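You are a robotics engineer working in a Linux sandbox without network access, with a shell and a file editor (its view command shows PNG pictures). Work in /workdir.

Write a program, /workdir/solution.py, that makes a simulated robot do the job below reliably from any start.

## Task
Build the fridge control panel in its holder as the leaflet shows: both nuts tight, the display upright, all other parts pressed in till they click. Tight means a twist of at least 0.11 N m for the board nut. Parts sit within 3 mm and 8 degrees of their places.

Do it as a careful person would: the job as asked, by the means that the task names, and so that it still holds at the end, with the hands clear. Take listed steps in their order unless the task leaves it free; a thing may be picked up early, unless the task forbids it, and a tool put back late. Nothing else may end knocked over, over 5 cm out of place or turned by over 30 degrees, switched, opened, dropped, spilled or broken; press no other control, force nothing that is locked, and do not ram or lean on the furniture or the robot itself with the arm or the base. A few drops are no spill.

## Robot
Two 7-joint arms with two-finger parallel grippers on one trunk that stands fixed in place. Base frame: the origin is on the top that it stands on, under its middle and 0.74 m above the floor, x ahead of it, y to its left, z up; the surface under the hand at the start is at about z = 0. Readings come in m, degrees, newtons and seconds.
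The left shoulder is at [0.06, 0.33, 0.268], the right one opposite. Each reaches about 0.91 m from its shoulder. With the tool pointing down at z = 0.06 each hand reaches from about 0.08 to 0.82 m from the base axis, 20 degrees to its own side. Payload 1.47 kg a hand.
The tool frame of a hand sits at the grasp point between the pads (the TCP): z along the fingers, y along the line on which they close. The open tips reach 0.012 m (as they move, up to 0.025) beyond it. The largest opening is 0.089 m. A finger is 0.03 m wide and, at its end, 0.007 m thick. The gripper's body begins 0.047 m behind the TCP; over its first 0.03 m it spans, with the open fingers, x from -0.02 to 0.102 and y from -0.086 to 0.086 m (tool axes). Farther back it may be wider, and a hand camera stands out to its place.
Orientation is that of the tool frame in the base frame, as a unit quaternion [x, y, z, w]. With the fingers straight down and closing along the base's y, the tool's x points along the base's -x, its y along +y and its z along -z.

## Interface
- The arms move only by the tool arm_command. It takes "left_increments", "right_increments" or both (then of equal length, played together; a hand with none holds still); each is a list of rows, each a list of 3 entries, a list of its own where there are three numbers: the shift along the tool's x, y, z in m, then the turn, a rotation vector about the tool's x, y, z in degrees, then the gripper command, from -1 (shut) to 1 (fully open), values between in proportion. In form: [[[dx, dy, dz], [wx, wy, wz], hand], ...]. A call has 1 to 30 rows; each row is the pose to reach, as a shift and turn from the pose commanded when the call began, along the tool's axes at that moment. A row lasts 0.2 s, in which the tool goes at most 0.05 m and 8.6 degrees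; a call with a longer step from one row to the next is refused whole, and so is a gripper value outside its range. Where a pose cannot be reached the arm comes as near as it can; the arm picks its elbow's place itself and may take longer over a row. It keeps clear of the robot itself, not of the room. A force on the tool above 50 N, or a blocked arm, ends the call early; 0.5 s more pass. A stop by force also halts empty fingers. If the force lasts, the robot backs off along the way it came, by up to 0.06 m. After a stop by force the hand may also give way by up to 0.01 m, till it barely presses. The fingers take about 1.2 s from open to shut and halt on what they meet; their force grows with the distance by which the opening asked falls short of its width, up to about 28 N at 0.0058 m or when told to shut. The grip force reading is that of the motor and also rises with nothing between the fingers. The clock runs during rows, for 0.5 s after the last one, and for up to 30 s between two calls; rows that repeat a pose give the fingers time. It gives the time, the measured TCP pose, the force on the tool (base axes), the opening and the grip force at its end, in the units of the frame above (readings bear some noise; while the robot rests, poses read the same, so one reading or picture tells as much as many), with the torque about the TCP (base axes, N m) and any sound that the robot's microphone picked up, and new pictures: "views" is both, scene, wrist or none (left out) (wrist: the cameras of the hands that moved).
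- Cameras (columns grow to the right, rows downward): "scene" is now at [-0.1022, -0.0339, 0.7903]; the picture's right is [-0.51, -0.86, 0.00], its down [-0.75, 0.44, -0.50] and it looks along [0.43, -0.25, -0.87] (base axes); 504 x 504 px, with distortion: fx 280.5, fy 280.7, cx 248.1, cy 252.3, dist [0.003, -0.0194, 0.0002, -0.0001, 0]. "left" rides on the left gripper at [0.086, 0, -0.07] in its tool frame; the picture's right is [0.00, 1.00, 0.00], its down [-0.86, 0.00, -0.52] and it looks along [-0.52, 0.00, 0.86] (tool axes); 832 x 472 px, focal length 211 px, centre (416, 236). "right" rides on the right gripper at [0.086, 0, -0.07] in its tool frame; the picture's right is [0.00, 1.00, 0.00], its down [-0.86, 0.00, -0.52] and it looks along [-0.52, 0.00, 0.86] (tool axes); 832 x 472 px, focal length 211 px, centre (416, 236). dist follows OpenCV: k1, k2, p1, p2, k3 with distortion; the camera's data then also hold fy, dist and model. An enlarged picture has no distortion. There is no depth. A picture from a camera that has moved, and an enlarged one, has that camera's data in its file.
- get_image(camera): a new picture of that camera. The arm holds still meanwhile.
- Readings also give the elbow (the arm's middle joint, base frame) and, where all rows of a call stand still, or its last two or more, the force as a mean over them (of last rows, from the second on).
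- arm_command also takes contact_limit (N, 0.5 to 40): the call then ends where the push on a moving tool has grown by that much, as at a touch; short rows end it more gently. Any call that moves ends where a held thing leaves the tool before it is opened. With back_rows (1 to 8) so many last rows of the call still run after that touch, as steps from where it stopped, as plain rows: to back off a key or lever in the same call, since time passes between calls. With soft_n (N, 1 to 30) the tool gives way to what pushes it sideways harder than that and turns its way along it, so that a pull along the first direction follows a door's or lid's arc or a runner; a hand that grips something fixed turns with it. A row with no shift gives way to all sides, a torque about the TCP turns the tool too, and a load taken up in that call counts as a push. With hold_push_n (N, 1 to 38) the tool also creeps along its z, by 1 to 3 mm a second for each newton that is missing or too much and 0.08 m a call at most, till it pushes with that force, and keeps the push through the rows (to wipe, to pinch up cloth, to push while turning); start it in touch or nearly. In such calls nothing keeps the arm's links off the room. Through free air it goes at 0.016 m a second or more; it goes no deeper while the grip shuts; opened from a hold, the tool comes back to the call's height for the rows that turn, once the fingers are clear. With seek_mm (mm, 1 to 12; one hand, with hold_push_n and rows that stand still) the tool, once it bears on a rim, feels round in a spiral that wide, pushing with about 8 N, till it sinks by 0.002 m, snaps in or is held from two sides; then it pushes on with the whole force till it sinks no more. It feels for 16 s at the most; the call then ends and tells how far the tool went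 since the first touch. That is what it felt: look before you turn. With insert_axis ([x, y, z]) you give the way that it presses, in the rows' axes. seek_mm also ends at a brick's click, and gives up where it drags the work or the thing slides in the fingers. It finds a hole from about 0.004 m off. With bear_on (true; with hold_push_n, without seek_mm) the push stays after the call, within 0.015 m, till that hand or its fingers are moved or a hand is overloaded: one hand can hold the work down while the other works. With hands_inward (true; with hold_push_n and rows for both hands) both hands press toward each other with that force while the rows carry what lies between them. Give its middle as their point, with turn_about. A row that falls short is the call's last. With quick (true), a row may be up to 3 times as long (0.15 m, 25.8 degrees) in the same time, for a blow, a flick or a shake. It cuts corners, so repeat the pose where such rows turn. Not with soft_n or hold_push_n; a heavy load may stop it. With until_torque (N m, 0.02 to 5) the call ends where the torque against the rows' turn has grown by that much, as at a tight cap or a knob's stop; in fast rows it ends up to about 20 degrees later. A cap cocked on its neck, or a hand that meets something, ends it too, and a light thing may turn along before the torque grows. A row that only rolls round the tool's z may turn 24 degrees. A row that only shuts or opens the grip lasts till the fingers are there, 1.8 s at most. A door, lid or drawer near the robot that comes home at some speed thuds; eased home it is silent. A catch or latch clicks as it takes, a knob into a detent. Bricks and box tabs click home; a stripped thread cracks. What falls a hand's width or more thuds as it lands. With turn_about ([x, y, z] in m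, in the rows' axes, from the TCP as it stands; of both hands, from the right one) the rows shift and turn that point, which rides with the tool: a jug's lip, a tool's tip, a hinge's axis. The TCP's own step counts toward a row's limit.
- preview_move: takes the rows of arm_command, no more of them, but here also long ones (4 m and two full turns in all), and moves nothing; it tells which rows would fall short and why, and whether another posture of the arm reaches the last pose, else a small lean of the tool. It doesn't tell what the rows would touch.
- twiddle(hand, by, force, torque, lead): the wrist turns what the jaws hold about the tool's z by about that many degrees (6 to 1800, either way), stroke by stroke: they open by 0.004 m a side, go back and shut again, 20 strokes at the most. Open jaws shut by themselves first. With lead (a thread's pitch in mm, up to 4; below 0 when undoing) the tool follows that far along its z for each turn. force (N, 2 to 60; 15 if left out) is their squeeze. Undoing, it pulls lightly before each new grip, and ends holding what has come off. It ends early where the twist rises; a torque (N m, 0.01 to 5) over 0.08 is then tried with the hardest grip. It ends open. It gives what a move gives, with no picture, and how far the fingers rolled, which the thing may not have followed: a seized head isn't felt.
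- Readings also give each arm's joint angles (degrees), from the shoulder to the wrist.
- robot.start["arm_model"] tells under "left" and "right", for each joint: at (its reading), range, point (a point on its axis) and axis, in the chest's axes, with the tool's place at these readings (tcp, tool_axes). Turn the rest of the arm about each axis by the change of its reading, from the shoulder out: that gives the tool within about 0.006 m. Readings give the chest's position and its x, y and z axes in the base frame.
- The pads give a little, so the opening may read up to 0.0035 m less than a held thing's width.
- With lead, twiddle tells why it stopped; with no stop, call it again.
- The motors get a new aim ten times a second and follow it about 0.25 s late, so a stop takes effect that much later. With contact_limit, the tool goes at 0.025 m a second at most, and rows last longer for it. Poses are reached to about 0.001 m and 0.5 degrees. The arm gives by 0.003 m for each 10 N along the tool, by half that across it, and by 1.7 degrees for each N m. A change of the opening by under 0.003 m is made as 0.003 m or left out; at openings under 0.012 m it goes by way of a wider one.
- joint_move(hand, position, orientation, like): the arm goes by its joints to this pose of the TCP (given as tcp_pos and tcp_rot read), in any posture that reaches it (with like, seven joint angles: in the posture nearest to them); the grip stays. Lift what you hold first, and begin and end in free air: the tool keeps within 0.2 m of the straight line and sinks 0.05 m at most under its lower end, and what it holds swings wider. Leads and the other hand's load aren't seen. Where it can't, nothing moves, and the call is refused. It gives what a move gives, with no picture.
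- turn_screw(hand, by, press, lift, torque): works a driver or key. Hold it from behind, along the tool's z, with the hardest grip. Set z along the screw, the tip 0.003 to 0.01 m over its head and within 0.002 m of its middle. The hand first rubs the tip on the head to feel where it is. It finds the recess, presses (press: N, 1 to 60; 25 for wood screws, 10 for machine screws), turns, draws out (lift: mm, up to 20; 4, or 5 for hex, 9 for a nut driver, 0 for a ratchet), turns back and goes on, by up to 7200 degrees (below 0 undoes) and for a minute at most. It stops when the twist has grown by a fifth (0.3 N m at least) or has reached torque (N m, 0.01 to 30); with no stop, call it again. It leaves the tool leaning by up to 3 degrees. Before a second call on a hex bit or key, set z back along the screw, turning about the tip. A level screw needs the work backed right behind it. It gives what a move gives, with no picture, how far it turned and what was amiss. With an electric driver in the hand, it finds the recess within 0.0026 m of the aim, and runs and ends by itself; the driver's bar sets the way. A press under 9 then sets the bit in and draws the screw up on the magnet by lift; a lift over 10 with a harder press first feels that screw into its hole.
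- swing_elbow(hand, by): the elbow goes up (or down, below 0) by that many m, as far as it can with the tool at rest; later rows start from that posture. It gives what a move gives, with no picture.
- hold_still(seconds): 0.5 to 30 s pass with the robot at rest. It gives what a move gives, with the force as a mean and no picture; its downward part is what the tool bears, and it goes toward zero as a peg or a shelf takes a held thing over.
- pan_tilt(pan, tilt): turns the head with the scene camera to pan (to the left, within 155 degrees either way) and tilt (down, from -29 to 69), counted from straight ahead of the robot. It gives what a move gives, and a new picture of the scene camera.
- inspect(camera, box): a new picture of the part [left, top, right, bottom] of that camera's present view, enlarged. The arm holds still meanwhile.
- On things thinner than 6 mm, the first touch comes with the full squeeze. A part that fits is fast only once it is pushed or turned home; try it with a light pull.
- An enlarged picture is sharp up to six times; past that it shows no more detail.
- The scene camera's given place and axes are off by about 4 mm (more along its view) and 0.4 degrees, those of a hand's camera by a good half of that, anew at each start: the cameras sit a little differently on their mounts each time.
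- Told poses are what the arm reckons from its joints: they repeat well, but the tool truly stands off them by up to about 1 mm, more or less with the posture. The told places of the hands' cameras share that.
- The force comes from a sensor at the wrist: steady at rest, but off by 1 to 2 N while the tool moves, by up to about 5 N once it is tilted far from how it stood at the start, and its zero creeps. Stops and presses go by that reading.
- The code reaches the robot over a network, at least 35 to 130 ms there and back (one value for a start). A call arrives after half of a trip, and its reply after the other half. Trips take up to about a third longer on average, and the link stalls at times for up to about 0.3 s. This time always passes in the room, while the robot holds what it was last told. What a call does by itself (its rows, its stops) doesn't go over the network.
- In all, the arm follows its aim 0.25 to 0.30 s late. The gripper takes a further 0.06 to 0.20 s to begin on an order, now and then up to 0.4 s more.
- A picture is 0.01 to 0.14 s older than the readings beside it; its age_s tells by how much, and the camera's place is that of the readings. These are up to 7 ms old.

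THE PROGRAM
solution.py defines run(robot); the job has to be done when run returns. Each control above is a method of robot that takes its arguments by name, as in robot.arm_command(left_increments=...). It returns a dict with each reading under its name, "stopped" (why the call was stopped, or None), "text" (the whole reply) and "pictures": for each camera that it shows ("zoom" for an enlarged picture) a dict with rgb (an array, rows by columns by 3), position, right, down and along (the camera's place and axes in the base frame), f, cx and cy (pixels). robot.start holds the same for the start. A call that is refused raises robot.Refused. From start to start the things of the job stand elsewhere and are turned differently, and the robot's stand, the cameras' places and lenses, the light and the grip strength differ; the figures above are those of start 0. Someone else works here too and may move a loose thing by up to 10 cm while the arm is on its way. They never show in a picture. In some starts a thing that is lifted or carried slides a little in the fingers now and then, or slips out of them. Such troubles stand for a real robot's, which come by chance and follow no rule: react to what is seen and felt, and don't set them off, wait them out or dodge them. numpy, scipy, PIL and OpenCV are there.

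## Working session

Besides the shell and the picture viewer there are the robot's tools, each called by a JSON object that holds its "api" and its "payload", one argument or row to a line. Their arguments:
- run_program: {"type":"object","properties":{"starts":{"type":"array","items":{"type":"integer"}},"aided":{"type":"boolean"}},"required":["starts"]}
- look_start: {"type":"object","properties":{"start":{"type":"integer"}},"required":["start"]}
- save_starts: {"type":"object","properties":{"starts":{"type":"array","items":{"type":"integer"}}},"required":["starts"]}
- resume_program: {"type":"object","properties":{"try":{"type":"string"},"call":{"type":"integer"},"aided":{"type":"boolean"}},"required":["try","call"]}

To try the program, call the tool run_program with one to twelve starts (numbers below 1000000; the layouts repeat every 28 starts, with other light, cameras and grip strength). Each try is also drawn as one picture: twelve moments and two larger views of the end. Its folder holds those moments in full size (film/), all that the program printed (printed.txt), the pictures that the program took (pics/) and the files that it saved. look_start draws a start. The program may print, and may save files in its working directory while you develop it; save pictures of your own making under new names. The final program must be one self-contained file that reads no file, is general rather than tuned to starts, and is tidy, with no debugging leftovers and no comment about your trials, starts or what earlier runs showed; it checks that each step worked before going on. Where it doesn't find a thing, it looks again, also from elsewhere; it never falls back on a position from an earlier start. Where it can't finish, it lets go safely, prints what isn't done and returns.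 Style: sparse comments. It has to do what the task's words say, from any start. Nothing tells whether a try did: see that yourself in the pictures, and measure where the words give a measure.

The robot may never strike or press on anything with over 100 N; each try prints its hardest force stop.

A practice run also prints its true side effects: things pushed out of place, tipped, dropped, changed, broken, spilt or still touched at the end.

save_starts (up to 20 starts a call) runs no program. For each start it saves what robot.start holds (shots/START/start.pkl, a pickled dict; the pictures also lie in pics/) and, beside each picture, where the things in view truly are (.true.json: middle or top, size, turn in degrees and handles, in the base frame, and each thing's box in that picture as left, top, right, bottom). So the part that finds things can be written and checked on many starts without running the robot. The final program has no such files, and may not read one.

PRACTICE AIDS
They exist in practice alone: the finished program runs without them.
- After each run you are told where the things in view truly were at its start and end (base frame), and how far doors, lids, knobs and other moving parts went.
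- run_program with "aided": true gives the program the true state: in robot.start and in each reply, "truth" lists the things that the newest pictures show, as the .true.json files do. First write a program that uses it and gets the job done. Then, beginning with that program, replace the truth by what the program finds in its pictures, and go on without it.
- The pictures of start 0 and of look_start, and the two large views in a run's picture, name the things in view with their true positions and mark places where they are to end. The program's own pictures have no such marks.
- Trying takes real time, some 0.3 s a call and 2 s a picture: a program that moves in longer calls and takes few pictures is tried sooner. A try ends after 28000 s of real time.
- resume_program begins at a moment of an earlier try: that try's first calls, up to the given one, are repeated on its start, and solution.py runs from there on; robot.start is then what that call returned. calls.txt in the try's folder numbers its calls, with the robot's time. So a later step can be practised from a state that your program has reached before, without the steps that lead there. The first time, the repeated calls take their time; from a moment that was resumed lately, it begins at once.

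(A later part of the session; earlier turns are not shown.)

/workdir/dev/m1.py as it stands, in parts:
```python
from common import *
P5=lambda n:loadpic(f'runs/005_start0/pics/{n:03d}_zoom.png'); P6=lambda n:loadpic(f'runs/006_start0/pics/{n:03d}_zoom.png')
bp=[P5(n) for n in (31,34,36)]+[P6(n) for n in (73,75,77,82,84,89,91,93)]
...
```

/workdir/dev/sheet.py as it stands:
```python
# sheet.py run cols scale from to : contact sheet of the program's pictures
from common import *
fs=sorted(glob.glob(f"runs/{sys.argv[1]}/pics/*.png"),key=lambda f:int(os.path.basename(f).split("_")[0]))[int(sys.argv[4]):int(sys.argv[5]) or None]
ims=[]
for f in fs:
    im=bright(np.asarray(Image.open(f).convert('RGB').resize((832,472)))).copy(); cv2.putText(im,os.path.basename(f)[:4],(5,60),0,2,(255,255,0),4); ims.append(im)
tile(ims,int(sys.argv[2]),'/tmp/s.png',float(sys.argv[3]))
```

View /tmp/s.png

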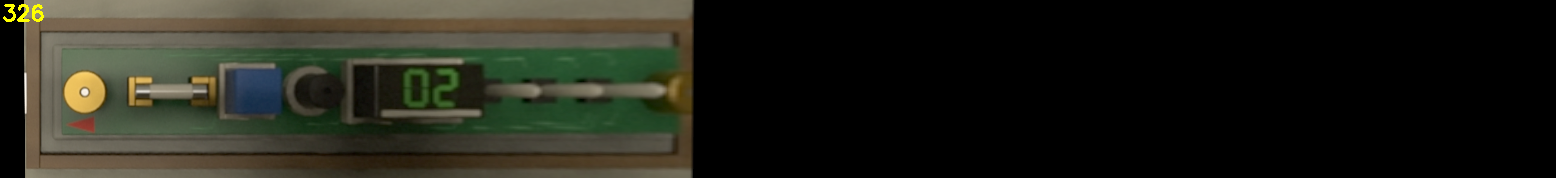

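{"api": "run_program", "payload": {
  "starts": [332,333,334,335,336,337,338,339,340,341,342,343]
}}

```text
start 332: the program ran to its end; ended at 1292 s after 783 calls; force stops 0; side effects: none; picture: runs/044_start332/film.png
truly, at the start (base frame, m): circuit board middle [0.12, -0.109, 0.015], turned 178.0 degrees; board nut middle [0.305, 0.064, 0.006], turned -24.0 degrees; board nut middle [0.268, -0.386, 0.006], turned 116.0 degrees; fuse middle [0.398, -0.044, 0.015], turned -104.0 degrees; relay middle [0.134, -0.209, 0.009], turned 147.0 degrees; buzzer middle [0.399, -0.209, 0.009], turned -25.0 degrees; number display middle [0.382, -0.428, 0.009], turned -41.0 degrees; panel cover middle [0.475, -0.096, 0.017], turned -93.0 degrees; orange key cap middle [0.196, -0.355, 0.008], turned -126.0 degrees; blue key cap middle [0.128, -0.403, 0.008], turned 9.0 degrees; green key cap middle [0.222, -0.409, 0.008], turned 28.0 degrees; leaflet middle [0.641, -0.146, 0.133], turned -93.0 degrees; fuse rest middle [0.399, -0.044, 0.007], turned -104.0 degrees; panel back plate middle [0.315, -0.165, 0.026], turned -90.0 degrees; dishcloth middle [0.391, 0.224, 0.016], its own corners [[0.37, 0.206, 0.001], [0.388, 0.119, 0.009], [0.335, 0.232, 0.035], [0.481, 0.317, 0.001]], 32% lying open; board rest middle [0.221, -0.136, 0.006], turned -88.0 degrees
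truly, at the end (base frame, m): circuit board middle [0.316, -0.165, 0.039], turned -90.0 degrees; board nut middle [0.316, -0.027, 0.034], turned -48.0 degrees; board nut middle [0.315, -0.303, 0.034], turned 127.0 degrees; fuse middle [0.316, -0.066, 0.038], turned -90.0 degrees; buzzer middle [0.316, -0.133, 0.038], turned -55.0 degrees; number display middle [0.316, -0.177, 0.038], turned -90.0 degrees; panel cover middle [0.315, -0.165, 0.035], turned -90.0 degrees; orange key cap middle [0.316, -0.217, 0.054], turned 129.0 degrees; blue key cap middle [0.316, -0.243, 0.054], turned 99.0 degrees; green key cap middle [0.316, -0.269, 0.054], turned 88.0 degrees; scouring block middle [0.265, 0.346, 0.039], turned 0.0 degrees; mist bottle middle [0.265, 0.417, 0.056], turned -90.0 degrees; dishcloth middle [0.391, 0.224, 0.016], its own corners [[0.37, 0.206, 0.001], [0.388, 0.119, 0.009], [0.335, 0.232, 0.035], [0.481, 0.317, 0.001]], 32% lying open; drip cup middle [0.265, 0.488, 0.022], turned -90.0 degrees; teal cleaning caddy middle [0.425, 0.477, 0.023], turned -90.0 degrees
Trying again: the nut is not where it was seen.
The panel is built.

start 333: the program ran to its end; ended at 1103 s after 685 calls; force stops 0; side effects: none; picture: runs/044_start333/film.png
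truly, at the start (base frame, m): circuit board middle [0.195, -0.309, 0.022], turned -106.0 degrees; board nut middle [0.333, -0.14, 0.006], turned 1.0 degrees; board nut middle [0.355, -0.573, 0.006], turned -110.0 degrees; fuse middle [0.39, -0.172, 0.015], turned -72.0 degrees; relay middle [0.475, -0.124, 0.009], turned -150.0 degrees; buzzer middle [0.206, -0.525, 0.009], turned -167.0 degrees; number display middle [0.289, -0.039, 0.009], turned -138.0 degrees; panel cover middle [0.477, -0.386, 0.017], turned -94.0 degrees; orange key cap middle [0.226, -0.561, 0.008], turned -168.0 degrees; blue key cap middle [0.198, -0.612, 0.008], turned -112.0 degrees; green key cap middle [0.149, -0.56, 0.008], turned -17.0 degrees; dishcloth middle [0.391, 0.024, 0.016], its own corners [[0.37, 0.005, 0.001], [0.388, -0.081, 0.009], [0.335, 0.032, 0.035], [0.481, 0.117, 0.001]], 32% lying open; fuse rest middle [0.39, -0.172, 0.007], turned -72.0 degrees; scouring block middle [0.265, 0.146, 0.039], turned 0.0 degrees; leaflet middle [0.631, -0.32, 0.133], turned -91.0 degrees; mist bottle middle [0.265, 0.217, 0.056], turned -90.0 degrees
truly, at the end (base frame, m): circuit board middle [0.316, -0.364, 0.039], turned -90.0 degrees; board nut middle [0.316, -0.227, 0.034], turned 12.0 degrees; fuse middle [0.316, -0.267, 0.038], turned -90.0 degrees; relay middle [0.316, -0.302, 0.038], turned 180.0 degrees; number display middle [0.316, -0.376, 0.038], turned -90.0 degrees; panel cover middle [0.316, -0.365, 0.035], turned -90.0 degrees; orange key cap middle [0.315, -0.416, 0.054], turned -138.0 degrees; blue key cap middle [0.315, -0.442, 0.054], turned -82.0 degrees; green key cap middle [0.315, -0.468, 0.054], turned -17.0 degrees; handle divider middle [0.41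, 0.455, 0.069], turned -90.0 degrees; mist bottle middle [0.265, 0.217, 0.056], turned -90.0 degrees; scrubbing brush middle [0.265, 0.43, 0.039], turned -90.0 degrees; drip cup middle [0.265, 0.288, 0.022], turned -90.0 degrees; teal cleaning caddy middle [0.425, 0.277, 0.023], turned -90.0 degrees; scouring block middle [0.265, 0.146, 0.039], turned 0.0 degrees; panel back plate middle [0.316, -0.365, 0.026], turned -90.0 degrees
Trying again: the relay is not where it was seen.
The panel is built.

start 334: the program ran to its end; ended at 1132 s after 738 calls; force stops 0; side effects: none; picture: runs/044_start334/film.png
truly, at the start (base frame, m): circuit board middle [0.168, -0.304, 0.02], turned 85.0 degrees; board nut middle [0.187, -0.014, 0.006], turned -84.0 degrees; board nut middle [0.088, -0.18, 0.006], turned 2.0 degrees; fuse middle [0.478, 0.007, 0.015], turned -81.0 degrees; relay middle [0.388, 0.062, 0.009], turned 13.0 degrees; buzzer middle [0.409, -0.197, 0.009], turned 41.0 degrees; number display middle [0.318, -0.426, 0.009], turned 37.0 degrees; panel cover middle [0.477, -0.209, 0.017], turned -90.0 degrees; orange key cap middle [0.357, -0.373, 0.008], turned 16.0 degrees; blue key cap middle [0.384, -0.311, 0.008], turned -93.0 degrees; green key cap middle [0.393, -0.066, 0.008], turned 156.0 degrees; panel back plate middle [0.315, -0.165, 0.026], turned -90.0 degrees; fuse rest middle [0.479, 0.007, 0.007], turned -81.0 degrees; leaflet middle [0.625, -0.185, 0.133], turned -91.0 degrees; board rest middle [0.213, -0.157, 0.006], turned -92.0 degrees; dishcloth middle [0.391, 0.224, 0.016], its own corners [[0.37, 0.205, 0.001], [0.388, 0.119, 0.009], [0.335, 0.232, 0.035], [0.481, 0.317, 0.001]], 32% lying open
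truly, at the end (base frame, m): circuit board middle [0.316, -0.165, 0.039], turned -90.0 degrees; board nut middle [0.316, -0.026, 0.034], turned -100.0 degrees; fuse middle [0.316, -0.067, 0.038], turned -90.0 degrees; relay middle [0.316, -0.103, 0.038], turned 90.0 degrees; buzzer middle [0.316, -0.133, 0.038], turned 26.0 degrees; number display middle [0.316, -0.177, 0.038], turned -90.0 degrees; panel cover middle [0.316, -0.164, 0.035], turned -90.0 degrees; orange key cap middle [0.316, -0.217, 0.054], turned 31.0 degrees; blue key cap middle [0.316, -0.243, 0.054], turned -18.0 degrees; green key cap middle [0.316, -0.269, 0.054], turned 126.0 degrees; scouring block middle [0.265, 0.346, 0.039], turned 0.0 degrees; mist bottle middle [0.265, 0.417, 0.056], turned -90.0 degrees; dishcloth middle [0.391, 0.224, 0.016], its own corners [[0.37, 0.205, 0.001], [0.388, 0.119, 0.009], [0.335, 0.232, 0.035], [0.481, 0.317, 0.001]], 32% lying open; drip cup middle [0.265, 0.488, 0.022], turned -90.0 degrees; teal cleaning caddy middle [0.425, 0.477, 0.023], turned -90.0 degrees
The panel is built.

start 335: the program ran to its end; ended at 1201 s after 741 calls; force stops 0; side effects: none; picture: runs/044_start335/film.png
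truly, at the start (base frame, m): circuit board middle [0.211, -0.052, 0.025], turned 92.0 degrees; board nut middle [0.4, -0.061, 0.006], turned -79.0 degrees; board nut middle [0.207, -0.284, 0.006], turned -121.0 degrees; fuse middle [0.405, 0.013, 0.015], turned -98.0 degrees; relay middle [0.386, 0.089, 0.009], turned 64.0 degrees; buzzer middle [0.069, -0.087, 0.009], turned 13.0 degrees; number display middle [0.399, -0.214, 0.009], turned 147.0 degrees; panel cover middle [0.483, -0.083, 0.017], turned -94.0 degrees; orange key cap middle [0.303, -0.46, 0.008], turned 78.0 degrees; blue key cap middle [0.247, -0.414, 0.008], turned -119.0 degrees; green key cap middle [0.203, -0.403, 0.008], turned -118.0 degrees; fuse rest middle [0.405, 0.013, 0.007], turned -98.0 degrees; leaflet middle [0.648, -0.209, 0.133], turned -93.0 degrees; panel back plate middle [0.315, -0.165, 0.026], turned -90.0 degrees; dishcloth middle [0.391, 0.224, 0.016], its own corners [[0.37, 0.206, 0.001], [0.388, 0.119, 0.009], [0.335, 0.232, 0.035], [0.481, 0.317, 0.001]], 32% lying open; board rest middle [0.207, -0.134, 0.006], turned -88.0 degrees
truly, at the end (base frame, m): circuit board middle [0.317, -0.165, 0.039], turned -90.0 degrees; board nut middle [0.316, -0.027, 0.034], turned -82.0 degrees; fuse middle [0.317, -0.066, 0.038], turned -90.0 degrees; relay middle [0.317, -0.103, 0.038], turned 90.0 degrees; number display middle [0.317, -0.177, 0.038], turned -90.0 degrees; panel cover middle [0.316, -0.165, 0.035], turned -90.0 degrees; orange key cap middle [0.317, -0.217, 0.054], turned 138.0 degrees; blue key cap middle [0.317, -0.243, 0.054], turned -75.0 degrees; green key cap middle [0.317, -0.269, 0.054], turned -43.0 degrees; scouring block middle [0.265,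 0.346, 0.039], turned 0.0 degrees; mist bottle middle [0.265, 0.417, 0.056], turned -90.0 degrees; dishcloth middle [0.391, 0.224, 0.016], its own corners [[0.37, 0.206, 0.001], [0.388, 0.119, 0.009], [0.335, 0.232, 0.035], [0.481, 0.317, 0.001]], 32% lying open; drip cup middle [0.265, 0.488, 0.022], turned -90.0 degrees; teal cleaning caddy middle [0.425, 0.477, 0.023], turned -90.0 degrees
The panel is built.

start 336: the program ran to its end; ended at 1152 s after 717 calls; force stops 0; side effects: none; picture: runs/044_start336/film.png
truly, at the start (base frame, m): circuit board middle [0.225, -0.229, 0.025], turned -88.0 degrees; board nut middle [0.251, 0.008, 0.006], turned 31.0 degrees; fuse middle [0.403, -0.107, 0.015], turned -92.0 degrees; relay middle [0.498, -0.054, 0.009], turned 173.0 degrees; buzzer middle [0.199, -0.499, 0.009], turned 5.0 degrees; number display middle [0.105, -0.206, 0.009], turned -161.0 degrees; panel cover middle [0.48, -0.265, 0.017], turned -90.0 degrees; orange key cap middle [0.4, -0.173, 0.008], turned 173.0 degrees; green key cap middle [0.414, -0.303, 0.008], turned -34.0 degrees; fuse rest middle [0.404, -0.107, 0.007], turned -92.0 degrees; dishcloth middle [0.391, 0.124, 0.016], its own corners [[0.37, 0.105, 0.001], [0.388, 0.019, 0.009], [0.335, 0.132, 0.035], [0.481, 0.217, 0.001]], 32% lying open; leaflet middle [0.637, -0.286, 0.133], turned -94.0 degrees; panel back plate middle [0.315, -0.265, 0.026], turned -90.0 degrees; board rest middle [0.225, -0.229, 0.006], turned -88.0 degrees; scouring block middle [0.265, 0.246, 0.039], turned 0.0 degrees
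truly, at the end (base frame, m): circuit board middle [0.315, -0.264, 0.039], turned -90.0 degrees; fuse middle [0.316, -0.166, 0.038], turned -90.0 degrees; relay middle [0.316, -0.202, 0.038], turned 180.0 degrees; number display middle [0.315, -0.276, 0.038], turned -90.0 degrees; panel cover middle [0.316, -0.265, 0.035], turned -90.0 degrees; orange key cap middle [0.315, -0.316, 0.054], turned 128.0 degrees; blue key cap middle [0.315, -0.342, 0.054], turned -107.0 degrees; green key cap middle [0.315, -0.368, 0.054], turned -49.0 degrees; mist bottle middle [0.265, 0.317, 0.056], turned -90.0 degrees; scouring block middle [0.265, 0.246, 0.039], turned 0.0 degrees; drip cup middle [0.265, 0.388, 0.022], turned -90.0 degrees; teal cleaning caddy middle [0.425, 0.377, 0.023], turned -90.0 degrees; handle divider middle [0.41, 0.555, 0.069], turned -90.0 degrees; scrubbing brush middle [0.265, 0.53, 0.039], turned -90.0 degrees
The panel is built.

start 337: the program ran to its end; ended at 1205 s after 722 calls; force stops 0; side effects: none; picture: runs/044_start337/film.png
truly, at the start (base frame, m): circuit board middle [0.106, -0.027, 0.013], turned 87.0 degrees; board nut middle [0.242, 0.005, 0.006], turned 70.0 degrees; board nut middle [0.293, -0.432, 0.006], turned -172.0 degrees; fuse middle [0.387, 0.01, 0.015], turned -90.0 degrees; relay middle [0.524, 0.033, 0.009], turned 113.0 degrees; buzzer middle [0.369, -0.16, 0.009], turned 164.0 degrees; number display middle [0.469, -0.419, 0.009], turned 106.0 degrees; panel cover middle [0.472, -0.181, 0.017], turned -92.0 degrees; orange key cap middle [0.256, -0.345, 0.008], turned -3.0 degrees; blue key cap middle [0.342, -0.396, 0.008], turned 110.0 degrees; green key cap middle [0.401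, -0.406, 0.008], turned 31.0 degrees; fuse rest middle [0.388, 0.01, 0.007], turned -90.0 degrees; leaflet middle [0.634, -0.223, 0.133], turned -92.0 degrees; panel back plate middle [0.315, -0.165, 0.026], turned -90.0 degrees; dishcloth middle [0.391, 0.224, 0.016], its own corners [[0.37, 0.206, 0.001], [0.388, 0.119, 0.009], [0.335, 0.232, 0.035], [0.481, 0.317, 0.001]], 32% lying open; board rest middle [0.174, -0.215, 0.006], turned -85.0 degrees
truly, at the end (base frame, m): circuit board middle [0.317, -0.165, 0.039], turned -90.0 degrees; board nut middle [0.316, -0.302, 0.034], turned -115.0 degrees; fuse middle [0.316, -0.066, 0.038], turned -90.0 degrees; relay middle [0.317, -0.103, 0.038], turned 90.0 degrees; buzzer middle [0.317, -0.133, 0.038], turned 180.0 degrees; number display middle [0.317, -0.177, 0.038], turned -90.0 degrees; panel cover middle [0.316, -0.164, 0.035], turned -90.0 degrees; orange key cap middle [0.317, -0.217, 0.054], turned 87.0 degrees; blue key cap middle [0.317, -0.243, 0.054], turned 80.0 degrees; green key cap middle [0.317, -0.269, 0.054], turned 76.0 degrees; scouring block middle [0.265, 0.346, 0.039], turned 0.0 degrees; mist bottle middle [0.265, 0.417, 0.056], turned -90.0 degrees; dishcloth middle [0.391, 0.224, 0.016], its own corners [[0.37, 0.206, 0.001], [0.388, 0.119, 0.009], [0.335, 0.232, 0.035], [0.481, 0.317, 0.001]], 32% lying open; drip cup middle [0.265, 0.488, 0.022], turned -90.0 degrees; teal cleaning caddy middle [0.425, 0.477, 0.023], turned -90.0 degrees
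Trying again: the cover is not where it was seen.
The panel is built.

start 338: the program ran to its end; ended at 1140 s after 731 calls; force stops 0; side effects: none; picture: runs/044_start338/film.png
truly, at the start (base frame, m): circuit board middle [0.225, -0.253, 0.025], turned 92.0 degrees; board nut middle [0.369, 0.01, 0.006], turned 131.0 degrees; board nut middle [0.252, -0.092, 0.006], turned 125.0 degrees; fuse middle [0.409, -0.081, 0.015], turned -97.0 degrees; relay middle [0.155, 0.063, 0.009], turned -92.0 degrees; buzzer middle [0.387, -0.413, 0.009], turned 80.0 degrees; number display middle [0.178, -0.008, 0.009], turned 71.0 degrees; panel cover middle [0.476, -0.212, 0.017], turned -88.0 degrees; orange key cap middle [0.393, -0.222, 0.008], turned 107.0 degrees; blue key cap middle [0.411, -0.494, 0.008], turned 9.0 degrees; green key cap middle [0.15, -0.196, 0.008], turned 111.0 degrees; fuse rest middle [0.409, -0.081, 0.007], turned -97.0 degrees; leaflet middle [0.645, -0.256, 0.133], turned -84.0 degrees; panel back plate middle [0.315, -0.215, 0.026], turned -90.0 degrees; dishcloth middle [0.391, 0.174, 0.016], its own corners [[0.37, 0.155, 0.001], [0.388, 0.069, 0.009], [0.335, 0.182, 0.035], [0.481, 0.267, 0.001]], 32% lying open; board rest middle [0.213, -0.23, 0.006], turned -91.0 degrees
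truly, at the end (base frame, m): circuit board middle [0.316, -0.214, 0.039], turned -90.0 degrees; board nut middle [0.316, -0.353, 0.034], turned 82.0 degrees; fuse middle [0.316, -0.115, 0.038], turned -90.0 degrees; buzzer middle [0.316, -0.182, 0.038], turned 109.0 degrees; number display middle [0.316, -0.226, 0.038], turned -91.0 degrees; panel cover middle [0.316, -0.215, 0.035], turned -90.0 degrees; orange key cap middle [0.315, -0.266, 0.054], turned 102.0 degrees; blue key cap middle [0.315, -0.292, 0.054], turned 40.0 degrees; green key cap middle [0.315, -0.318, 0.054], turned -99.0 degrees; mist bottle middle [0.265, 0.367, 0.056], turned -90.0 degrees; scouring block middle [0.265, 0.296, 0.039], turned 0.0 degrees; drip cup middle [0.265, 0.438, 0.022], turned -90.0 degrees; teal cleaning caddy middle [0.425, 0.427, 0.023], turned -90.0 degrees; dishcloth middle [0.391, 0.174, 0.016], its own corners [[0.37, 0.155, 0.001], [0.388, 0.069, 0.009], [0.335, 0.182, 0.035], [0.481, 0.267, 0.001]], 32% lying open
The panel is built.

start 339: the program ran to its end; ended at 1314 s after 804 calls; force stops 0; side effects: none; picture: runs/044_start339/film.png
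truly, at the start (base frame, m): circuit board middle [0.22, -0.165, 0.025], turned -90.0 degrees; board nut middle [0.169, -0.318, 0.006], turned 63.0 degrees; board nut middle [0.272, -0.478, 0.006], turned 170.0 degrees; fuse middle [0.426, -0.024, 0.015], turned -92.0 degrees; relay middle [0.217, 0.05, 0.009], turned -63.0 degrees; buzzer middle [0.303, 0.063, 0.009], turned -151.0 degrees; number display middle [0.154, -0.162, 0.009], turned -7.0 degrees; panel cover middle [0.448, -0.239, 0.017], turned -92.0 degrees; orange key cap middle [0.158, -0.274, 0.008], turned 90.0 degrees; blue key cap middle [0.569, -0.403, 0.008], turned -104.0 degrees; green key cap middle [0.124, -0.119, 0.008], turned -1.0 degrees; fuse rest middle [0.426, -0.024, 0.007], turned -92.0 degrees; leaflet middle [0.653, -0.157, 0.133], turned -90.0 degrees; panel back plate middle [0.315, -0.165, 0.026], turned -90.0 degrees; board rest middle [0.22, -0.165, 0.006], turned -90.0 degrees; dishcloth middle [0.391, 0.224, 0.016], its own corners [[0.37, 0.205, 0.001], [0.388, 0.119, 0.009], [0.335, 0.232, 0.035], [0.481, 0.317, 0.001]], 32% lying open
truly, at the end (base frame, m): circuit board middle [0.316, -0.165, 0.039], turned -90.0 degrees; board nut middle [0.316, -0.026, 0.034], turned -165.0 degrees; fuse middle [0.317, -0.066, 0.039], turned -90.0 degrees; buzzer middle [0.316, -0.133, 0.038], turned 179.0 degrees; number display middle [0.316, -0.177, 0.038], turned -90.0 degrees; panel cover middle [0.315, -0.164, 0.035], turned -90.0 degrees; orange key cap middle [0.316, -0.217, 0.054], turned 90.0 degrees; blue key cap middle [0.316, -0.243, 0.054], turned -104.0 degrees; green key cap middle [0.316, -0.269, 0.054], turned -105.0 degrees; scouring block middle [0.265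, 0.346, 0.039], turned 0.0 degrees; mist bottle middle [0.265, 0.417, 0.056], turned -90.0 degrees; dishcloth middle [0.391, 0.224, 0.016], its own corners [[0.37, 0.205, 0.001], [0.388, 0.119, 0.009], [0.335, 0.232, 0.035], [0.481, 0.317, 0.001]], 32% lying open; drip cup middle [0.265, 0.488, 0.022], turned -90.0 degrees; teal cleaning caddy middle [0.425, 0.477, 0.023], turned -90.0 degrees
Trying again: the display is not in the fingers.
The panel is built.

start 340: the program ran to its end; ended at 1202 s after 776 calls; force stops 0; side effects: none; picture: runs/044_start340/film.png
truly, at the start (base frame, m): circuit board middle [0.211, -0.189, 0.025], turned 91.0 degrees; board nut middle [0.412, 0.1, 0.006], turned 15.0 degrees; board nut middle [0.407, -0.312, 0.006], turned -53.0 degrees; fuse middle [0.292, 0.07, 0.015], turned -120.0 degrees; relay middle [0.412, -0.175, 0.009], turned 162.0 degrees; buzzer middle [0.136, -0.147, 0.009], turned 64.0 degrees; number display middle [0.467, -0.381, 0.009], turned -25.0 degrees; panel cover middle [0.489, -0.169, 0.017], turned -90.0 degrees; orange key cap middle [0.146, -0.255, 0.008], turned 166.0 degrees; blue key cap middle [0.247, -0.411, 0.008], turned -97.0 degrees; green key cap middle [0.274, -0.367, 0.008], turned 64.0 degrees; leaflet middle [0.637, -0.144, 0.133], turned -91.0 degrees; panel back plate middle [0.315, -0.165, 0.026], turned -90.0 degrees; fuse rest middle [0.292, 0.07, 0.007], turned -120.0 degrees; board rest middle [0.221, -0.202, 0.006], turned -87.0 degrees; dishcloth middle [0.391, 0.224, 0.016], its own corners [[0.37, 0.205, 0.001], [0.388, 0.119, 0.009], [0.335, 0.232, 0.035], [0.481, 0.317, 0.001]], 32% lying open
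truly, at the end (base frame, m): circuit board middle [0.317, -0.165, 0.039], turned -90.0 degrees; board nut middle [0.316, -0.026, 0.034], turned -2.0 degrees; board nut middle [0.315, -0.302, 0.034], turned -73.0 degrees; fuse middle [0.317, -0.067, 0.038], turned -90.0 degrees; relay middle [0.317, -0.103, 0.038], turned -180.0 degrees; number display middle [0.317, -0.177, 0.038], turned -90.0 degrees; panel cover middle [0.315, -0.164, 0.035], turned -90.0 degrees; orange key cap middle [0.317, -0.217, 0.054], turned -13.0 degrees; blue key cap middle [0.316, -0.243, 0.054], turned -37.0 degrees; green key cap middle [0.316, -0.269, 0.054], turned 94.0 degrees; scouring block middle [0.265, 0.346, 0.039], turned 0.0 degrees; mist bottle middle [0.265, 0.417, 0.056], turned -90.0 degrees; dishcloth middle [0.391, 0.224, 0.016], its own corners [[0.37, 0.205, 0.001], [0.388, 0.119, 0.009], [0.335, 0.232, 0.035], [0.481, 0.317, 0.001]], 32% lying open; drip cup middle [0.265, 0.488, 0.022], turned -90.0 degrees; teal cleaning caddy middle [0.425, 0.477, 0.023], turned -90.0 degrees
Trying again: the buzzer is not where it was seen.
Trying again: the fingers do not get round the buzzer.
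The panel is built.

start 341: the program ran to its end; ended at 1256 s after 795 calls; force stops 0; side effects: none; picture: runs/044_start341/film.png
truly, at the start (base frame, m): circuit board middle [0.207, -0.074, 0.021], turned -76.0 degrees; board nut middle [0.318, 0.027, 0.006], turned 154.0 degrees; board nut middle [0.421, -0.434, 0.006], turned 134.0 degrees; fuse middle [0.392, -0.108, 0.015], turned -91.0 degrees; relay middle [0.171, -0.42, 0.009], turned 158.0 degrees; buzzer middle [0.411, -0.277, 0.009], turned -154.0 degrees; number display middle [0.338, -0.539, 0.009], turned 142.0 degrees; panel cover middle [0.478, -0.236, 0.017], turned -95.0 degrees; orange key cap middle [0.194, -0.463, 0.008], turned 171.0 degrees; blue key cap middle [0.379, -0.45, 0.008], turned -54.0 degrees; green key cap middle [0.234, -0.421, 0.008], turned 70.0 degrees; fuse rest middle [0.393, -0.108, 0.007], turned -91.0 degrees; leaflet middle [0.649, -0.14, 0.133], turned -90.0 degrees; dishcloth middle [0.391, 0.124, 0.016], its own corners [[0.37, 0.105, 0.001], [0.388, 0.019, 0.009], [0.335, 0.132, 0.035], [0.481, 0.217, 0.001]], 32% lying open; panel back plate middle [0.315, -0.265, 0.026], turned -90.0 degrees; board rest middle [0.205, -0.256, 0.006], turned -103.0 degrees
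truly, at the end (base frame, m): circuit board middle [0.317, -0.266, 0.039], turned -90.0 degrees; board nut middle [0.316, -0.402, 0.034], turned 91.0 degrees; board nut middle [0.316, -0.126, 0.034], turned 160.0 degrees; fuse middle [0.317, -0.168, 0.038], turned -90.0 degrees; buzzer middle [0.317, -0.234, 0.038], turned -133.0 degrees; number display middle [0.317, -0.278, 0.038], turned -90.0 degrees; panel cover middle [0.316, -0.264, 0.035], turned -90.0 degrees; orange key cap middle [0.317, -0.318, 0.054], turned -130.0 degrees; blue key cap middle [0.317, -0.344, 0.054], turned -84.0 degrees; green key cap middle [0.317, -0.37, 0.054], turned 70.0 degrees; mist bottle middle [0.265, 0.317, 0.056], turned -90.0 degrees; scouring block middle [0.265, 0.246, 0.039], turned 0.0 degrees; drip cup middle [0.265, 0.388, 0.022], turned -90.0 degrees; teal cleaning caddy middle [0.425, 0.377, 0.023], turned -90.0 degrees; handle divider middle [0.41, 0.555, 0.069], turned -90.0 degrees; scrubbing brush middle [0.265, 0.53, 0.039], turned -90.0 degrees
Trying again: the buzzer is not where it was seen.
The panel is built.

start 342: the program ran to its end; ended at 1186 s after 736 calls; force stops 0; side effects: none; picture: runs/044_start342/film.png
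truly, at the start (base frame, m): circuit board middle [0.206, -0.202, 0.025], turned -93.0 degrees; board nut middle [0.343, 0.073, 0.006], turned -178.0 degrees; board nut middle [0.397, -0.254, 0.006], turned 67.0 degrees; fuse middle [0.399, -0.004, 0.015], turned -97.0 degrees; relay middle [0.301, 0.118, 0.009], turned -88.0 degrees; buzzer middle [0.413, -0.438, 0.009], turned -105.0 degrees; number display middle [0.217, 0.0, 0.009], turned -179.0 degrees; panel cover middle [0.48, -0.165, 0.017], turned -90.0 degrees; orange key cap middle [0.279, -0.449, 0.008], turned -87.0 degrees; blue key cap middle [0.127, -0.041, 0.008], turned -81.0 degrees; green key cap middle [0.382, -0.121, 0.008], turned 115.0 degrees; fuse rest middle [0.399, -0.004, 0.007], turned -97.0 degrees; board rest middle [0.206, -0.202, 0.006], turned -93.0 degrees; panel back plate middle [0.315, -0.165, 0.026], turned -90.0 degrees; leaflet middle [0.646, -0.198, 0.133], turned -85.0 degrees; dishcloth middle [0.391, 0.224, 0.016], its own corners [[0.37, 0.206, 0.001], [0.388, 0.119, 0.009], [0.335, 0.232, 0.035], [0.481, 0.317, 0.001]], 32% lying open
truly, at the end (base frame, m): circuit board middle [0.316, -0.165, 0.039], turned -90.0 degrees; board nut middle [0.315, -0.026, 0.034], turned 166.0 degrees; board nut middle [0.315, -0.302, 0.034], turned -12.0 degrees; fuse middle [0.316, -0.066, 0.038], turned -90.0 degrees; relay middle [0.316, -0.103, 0.038], turned -90.0 degrees; buzzer middle [0.316, -0.133, 0.038], turned -5.0 degrees; number display middle [0.316, -0.177, 0.038], turned -90.0 degrees; panel cover middle [0.315, -0.164, 0.035], turned -90.0 degrees; orange key cap middle [0.316, -0.217, 0.054], turned -27.0 degrees; blue key cap middle [0.316, -0.243, 0.054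], turned 158.0 degrees; green key cap middle [0.316, -0.269, 0.054], turned 42.0 degrees; scouring block middle [0.265, 0.346, 0.039], turned 0.0 degrees; mist bottle middle [0.265, 0.417, 0.056], turned -90.0 degrees; dishcloth middle [0.391, 0.224, 0.016], its own corners [[0.37, 0.206, 0.001], [0.388, 0.119, 0.009], [0.335, 0.232, 0.035], [0.481, 0.317, 0.001]], 32% lying open; drip cup middle [0.265, 0.488, 0.022], turned -90.0 degrees; teal cleaning caddy middle [0.425, 0.477, 0.023], turned -90.0 degrees
Trying again: the right arm was stopped on its way.
The panel is built.

start 343: the program ran to its end; ended at 2483 s after 1080 calls; force stops 0; side effects: none; picture: runs/044_start343/film.png
truly, at the start (base frame, m): circuit board middle [0.159, -0.28, 0.025], turned 86.0 degrees; board nut middle [0.101, -0.182, 0.006], turned -75.0 degrees; board nut middle [0.332, -0.246, 0.006], turned -144.0 degrees; fuse middle [0.387, -0.054, 0.015], turned -87.0 degrees; relay middle [0.439, -0.066, 0.009], turned -47.0 degrees; buzzer middle [0.247, 0.054, 0.009], turned -78.0 degrees; number display middle [0.208, -0.478, 0.009], turned 154.0 degrees; panel cover middle [0.391, -0.26, 0.017], turned -90.0 degrees; orange key cap middle [0.304, -0.44, 0.008], turned 144.0 degrees; blue key cap middle [0.409, -0.466, 0.008], turned -63.0 degrees; green key cap middle [0.273, -0.488, 0.008], turned 43.0 degrees; fuse rest middle [0.388, -0.054, 0.007], turned -87.0 degrees; leaflet middle [0.579, -0.252, 0.133], turned -92.0 degrees; panel back plate middle [0.265, -0.215, 0.026], turned -90.0 degrees; dishcloth middle [0.341, 0.174, 0.016], its own corners [[0.32, 0.156, 0.001], [0.338, 0.069, 0.009], [0.285, 0.182, 0.035], [0.431, 0.267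, 0.001]], 32% lying open; board rest middle [0.175, -0.189, 0.006], turned -87.0 degrees
truly, at the end (base frame, m): circuit board middle [0.266, -0.216, 0.039], turned -90.0 degrees; board nut middle [0.265, -0.076, 0.034], turned -92.0 degrees; board nut middle [0.265, -0.352, 0.034], turned 123.0 degrees; fuse middle [0.266, -0.117, 0.038], turned -90.0 degrees; relay middle [0.439, -0.066, 0.009], turned -47.0 degrees; buzzer middle [0.266, -0.183, 0.04], turned 55.0 degrees; number display middle [0.208, -0.478, 0.009], turned 154.0 degrees; panel cover middle [0.391, -0.26, 0.017], turned -90.0 degrees; orange key cap middle [0.304, -0.44, 0.008], turned 144.0 degrees; blue key cap middle [0.409, -0.466, 0.008], turned -63.0 degrees; green key cap middle [0.273, -0.488, 0.008], turned 43.0 degrees; mist bottle middle [0.215, 0.367, 0.056], turned -90.0 degrees; scouring block middle [0.215, 0.296, 0.039], turned 0.0 degrees; teal cleaning caddy middle [0.375, 0.427, 0.023], turned -90.0 degrees; leaflet middle [0.594, 0.402, 0.133], turned -90.0 degrees; drip cup middle [0.215, 0.438, 0.022], turned -90.0 degrees
Trying again: the right arm was stopped on its way.
Trying again: the buzzer does not click.
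Trying again: the buzzer is not where it was seen.
Trying again: the buzzer is not where it was seen.
Trying again: the buzzer is out of reach.
Trying again: the buzzer is not where it was seen.
Trying again: the buzzer is nowhere to be seen.
Trying again: the buzzer is not where it was seen.
Trying again: the buzzer is not where it was seen.
Trying again: the fingers do not get round the buzzer.
Trying again: the buzzer is not where it was seen.
Trying again: the buzzer is nowhere to be seen.
Trying again: the buzzer is out of reach.
Trying again: the buzzer is not where it was seen.
Stopped, because the buzzer could not be fitted. Not fitted: buzzer, relay, display, cover, orange cap, blue cap, green cap.
```

```bash
cd /workdir; ls runs/044_start343/pics | grep png | sort -n | sed 's/_zoom.png//' | tr '\n' ' ' | cut -c1-900; sed -i 's/fs=sorted(glob.glob(f.runs\/{sys.argv\[1\]}\/pics\/\*.png.))/fs=sorted(glob.glob(f"runs\/{sys.argv[1]}\/pics\/*.png"),key=lambda f:int(os.path.basename(f).split("_")[0]))/' dev/sheet.py; python dev/sheet.py 044_start343 7 0.28 35 77
```

```text
000_left.png 000_right.png 000_scene.png 002 004 007 009 011 014 021 028 031 039 048 058 076 079 092 107 110 115 120 124 295 306 311 321 326 336 342 349 362 373 528 533 538 541 546 554 568 573 577 582 584 586 588 591 596 601 603 615 635 637 641 643 645 647 649 653 657 661 665 666 668 671 673 677 679 681 683 685 690 693 699 702 705 707 709 711 714 717 719 723 727 732 734 736 743 745 749 752 758 761 764 766 768 770 773 776 778 782 786 790 793 795 798 800 802 804 806 811 815 817 821 827 830 833 835 837 839 842 844 846 851 855 859 861 863 868 870 872 876 879 884 887 890 892 895 897 900 903 905 907 909 914 917 920 922 926 929 932 934 936 938 942 944 946 949 951 953 957 961 965 969 972 974 977 979 984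 986 988 991 993 997 1001 1005 1006 1009 1011 1013 1019 1031 1033 1035 1037 1044 1047 1052 1055 1059 1061 1063 1065 1068 1070 1072 1076 1080 1085 1089 1091 1093 1097 1100 1105 1108 1111 1113 1115 
```

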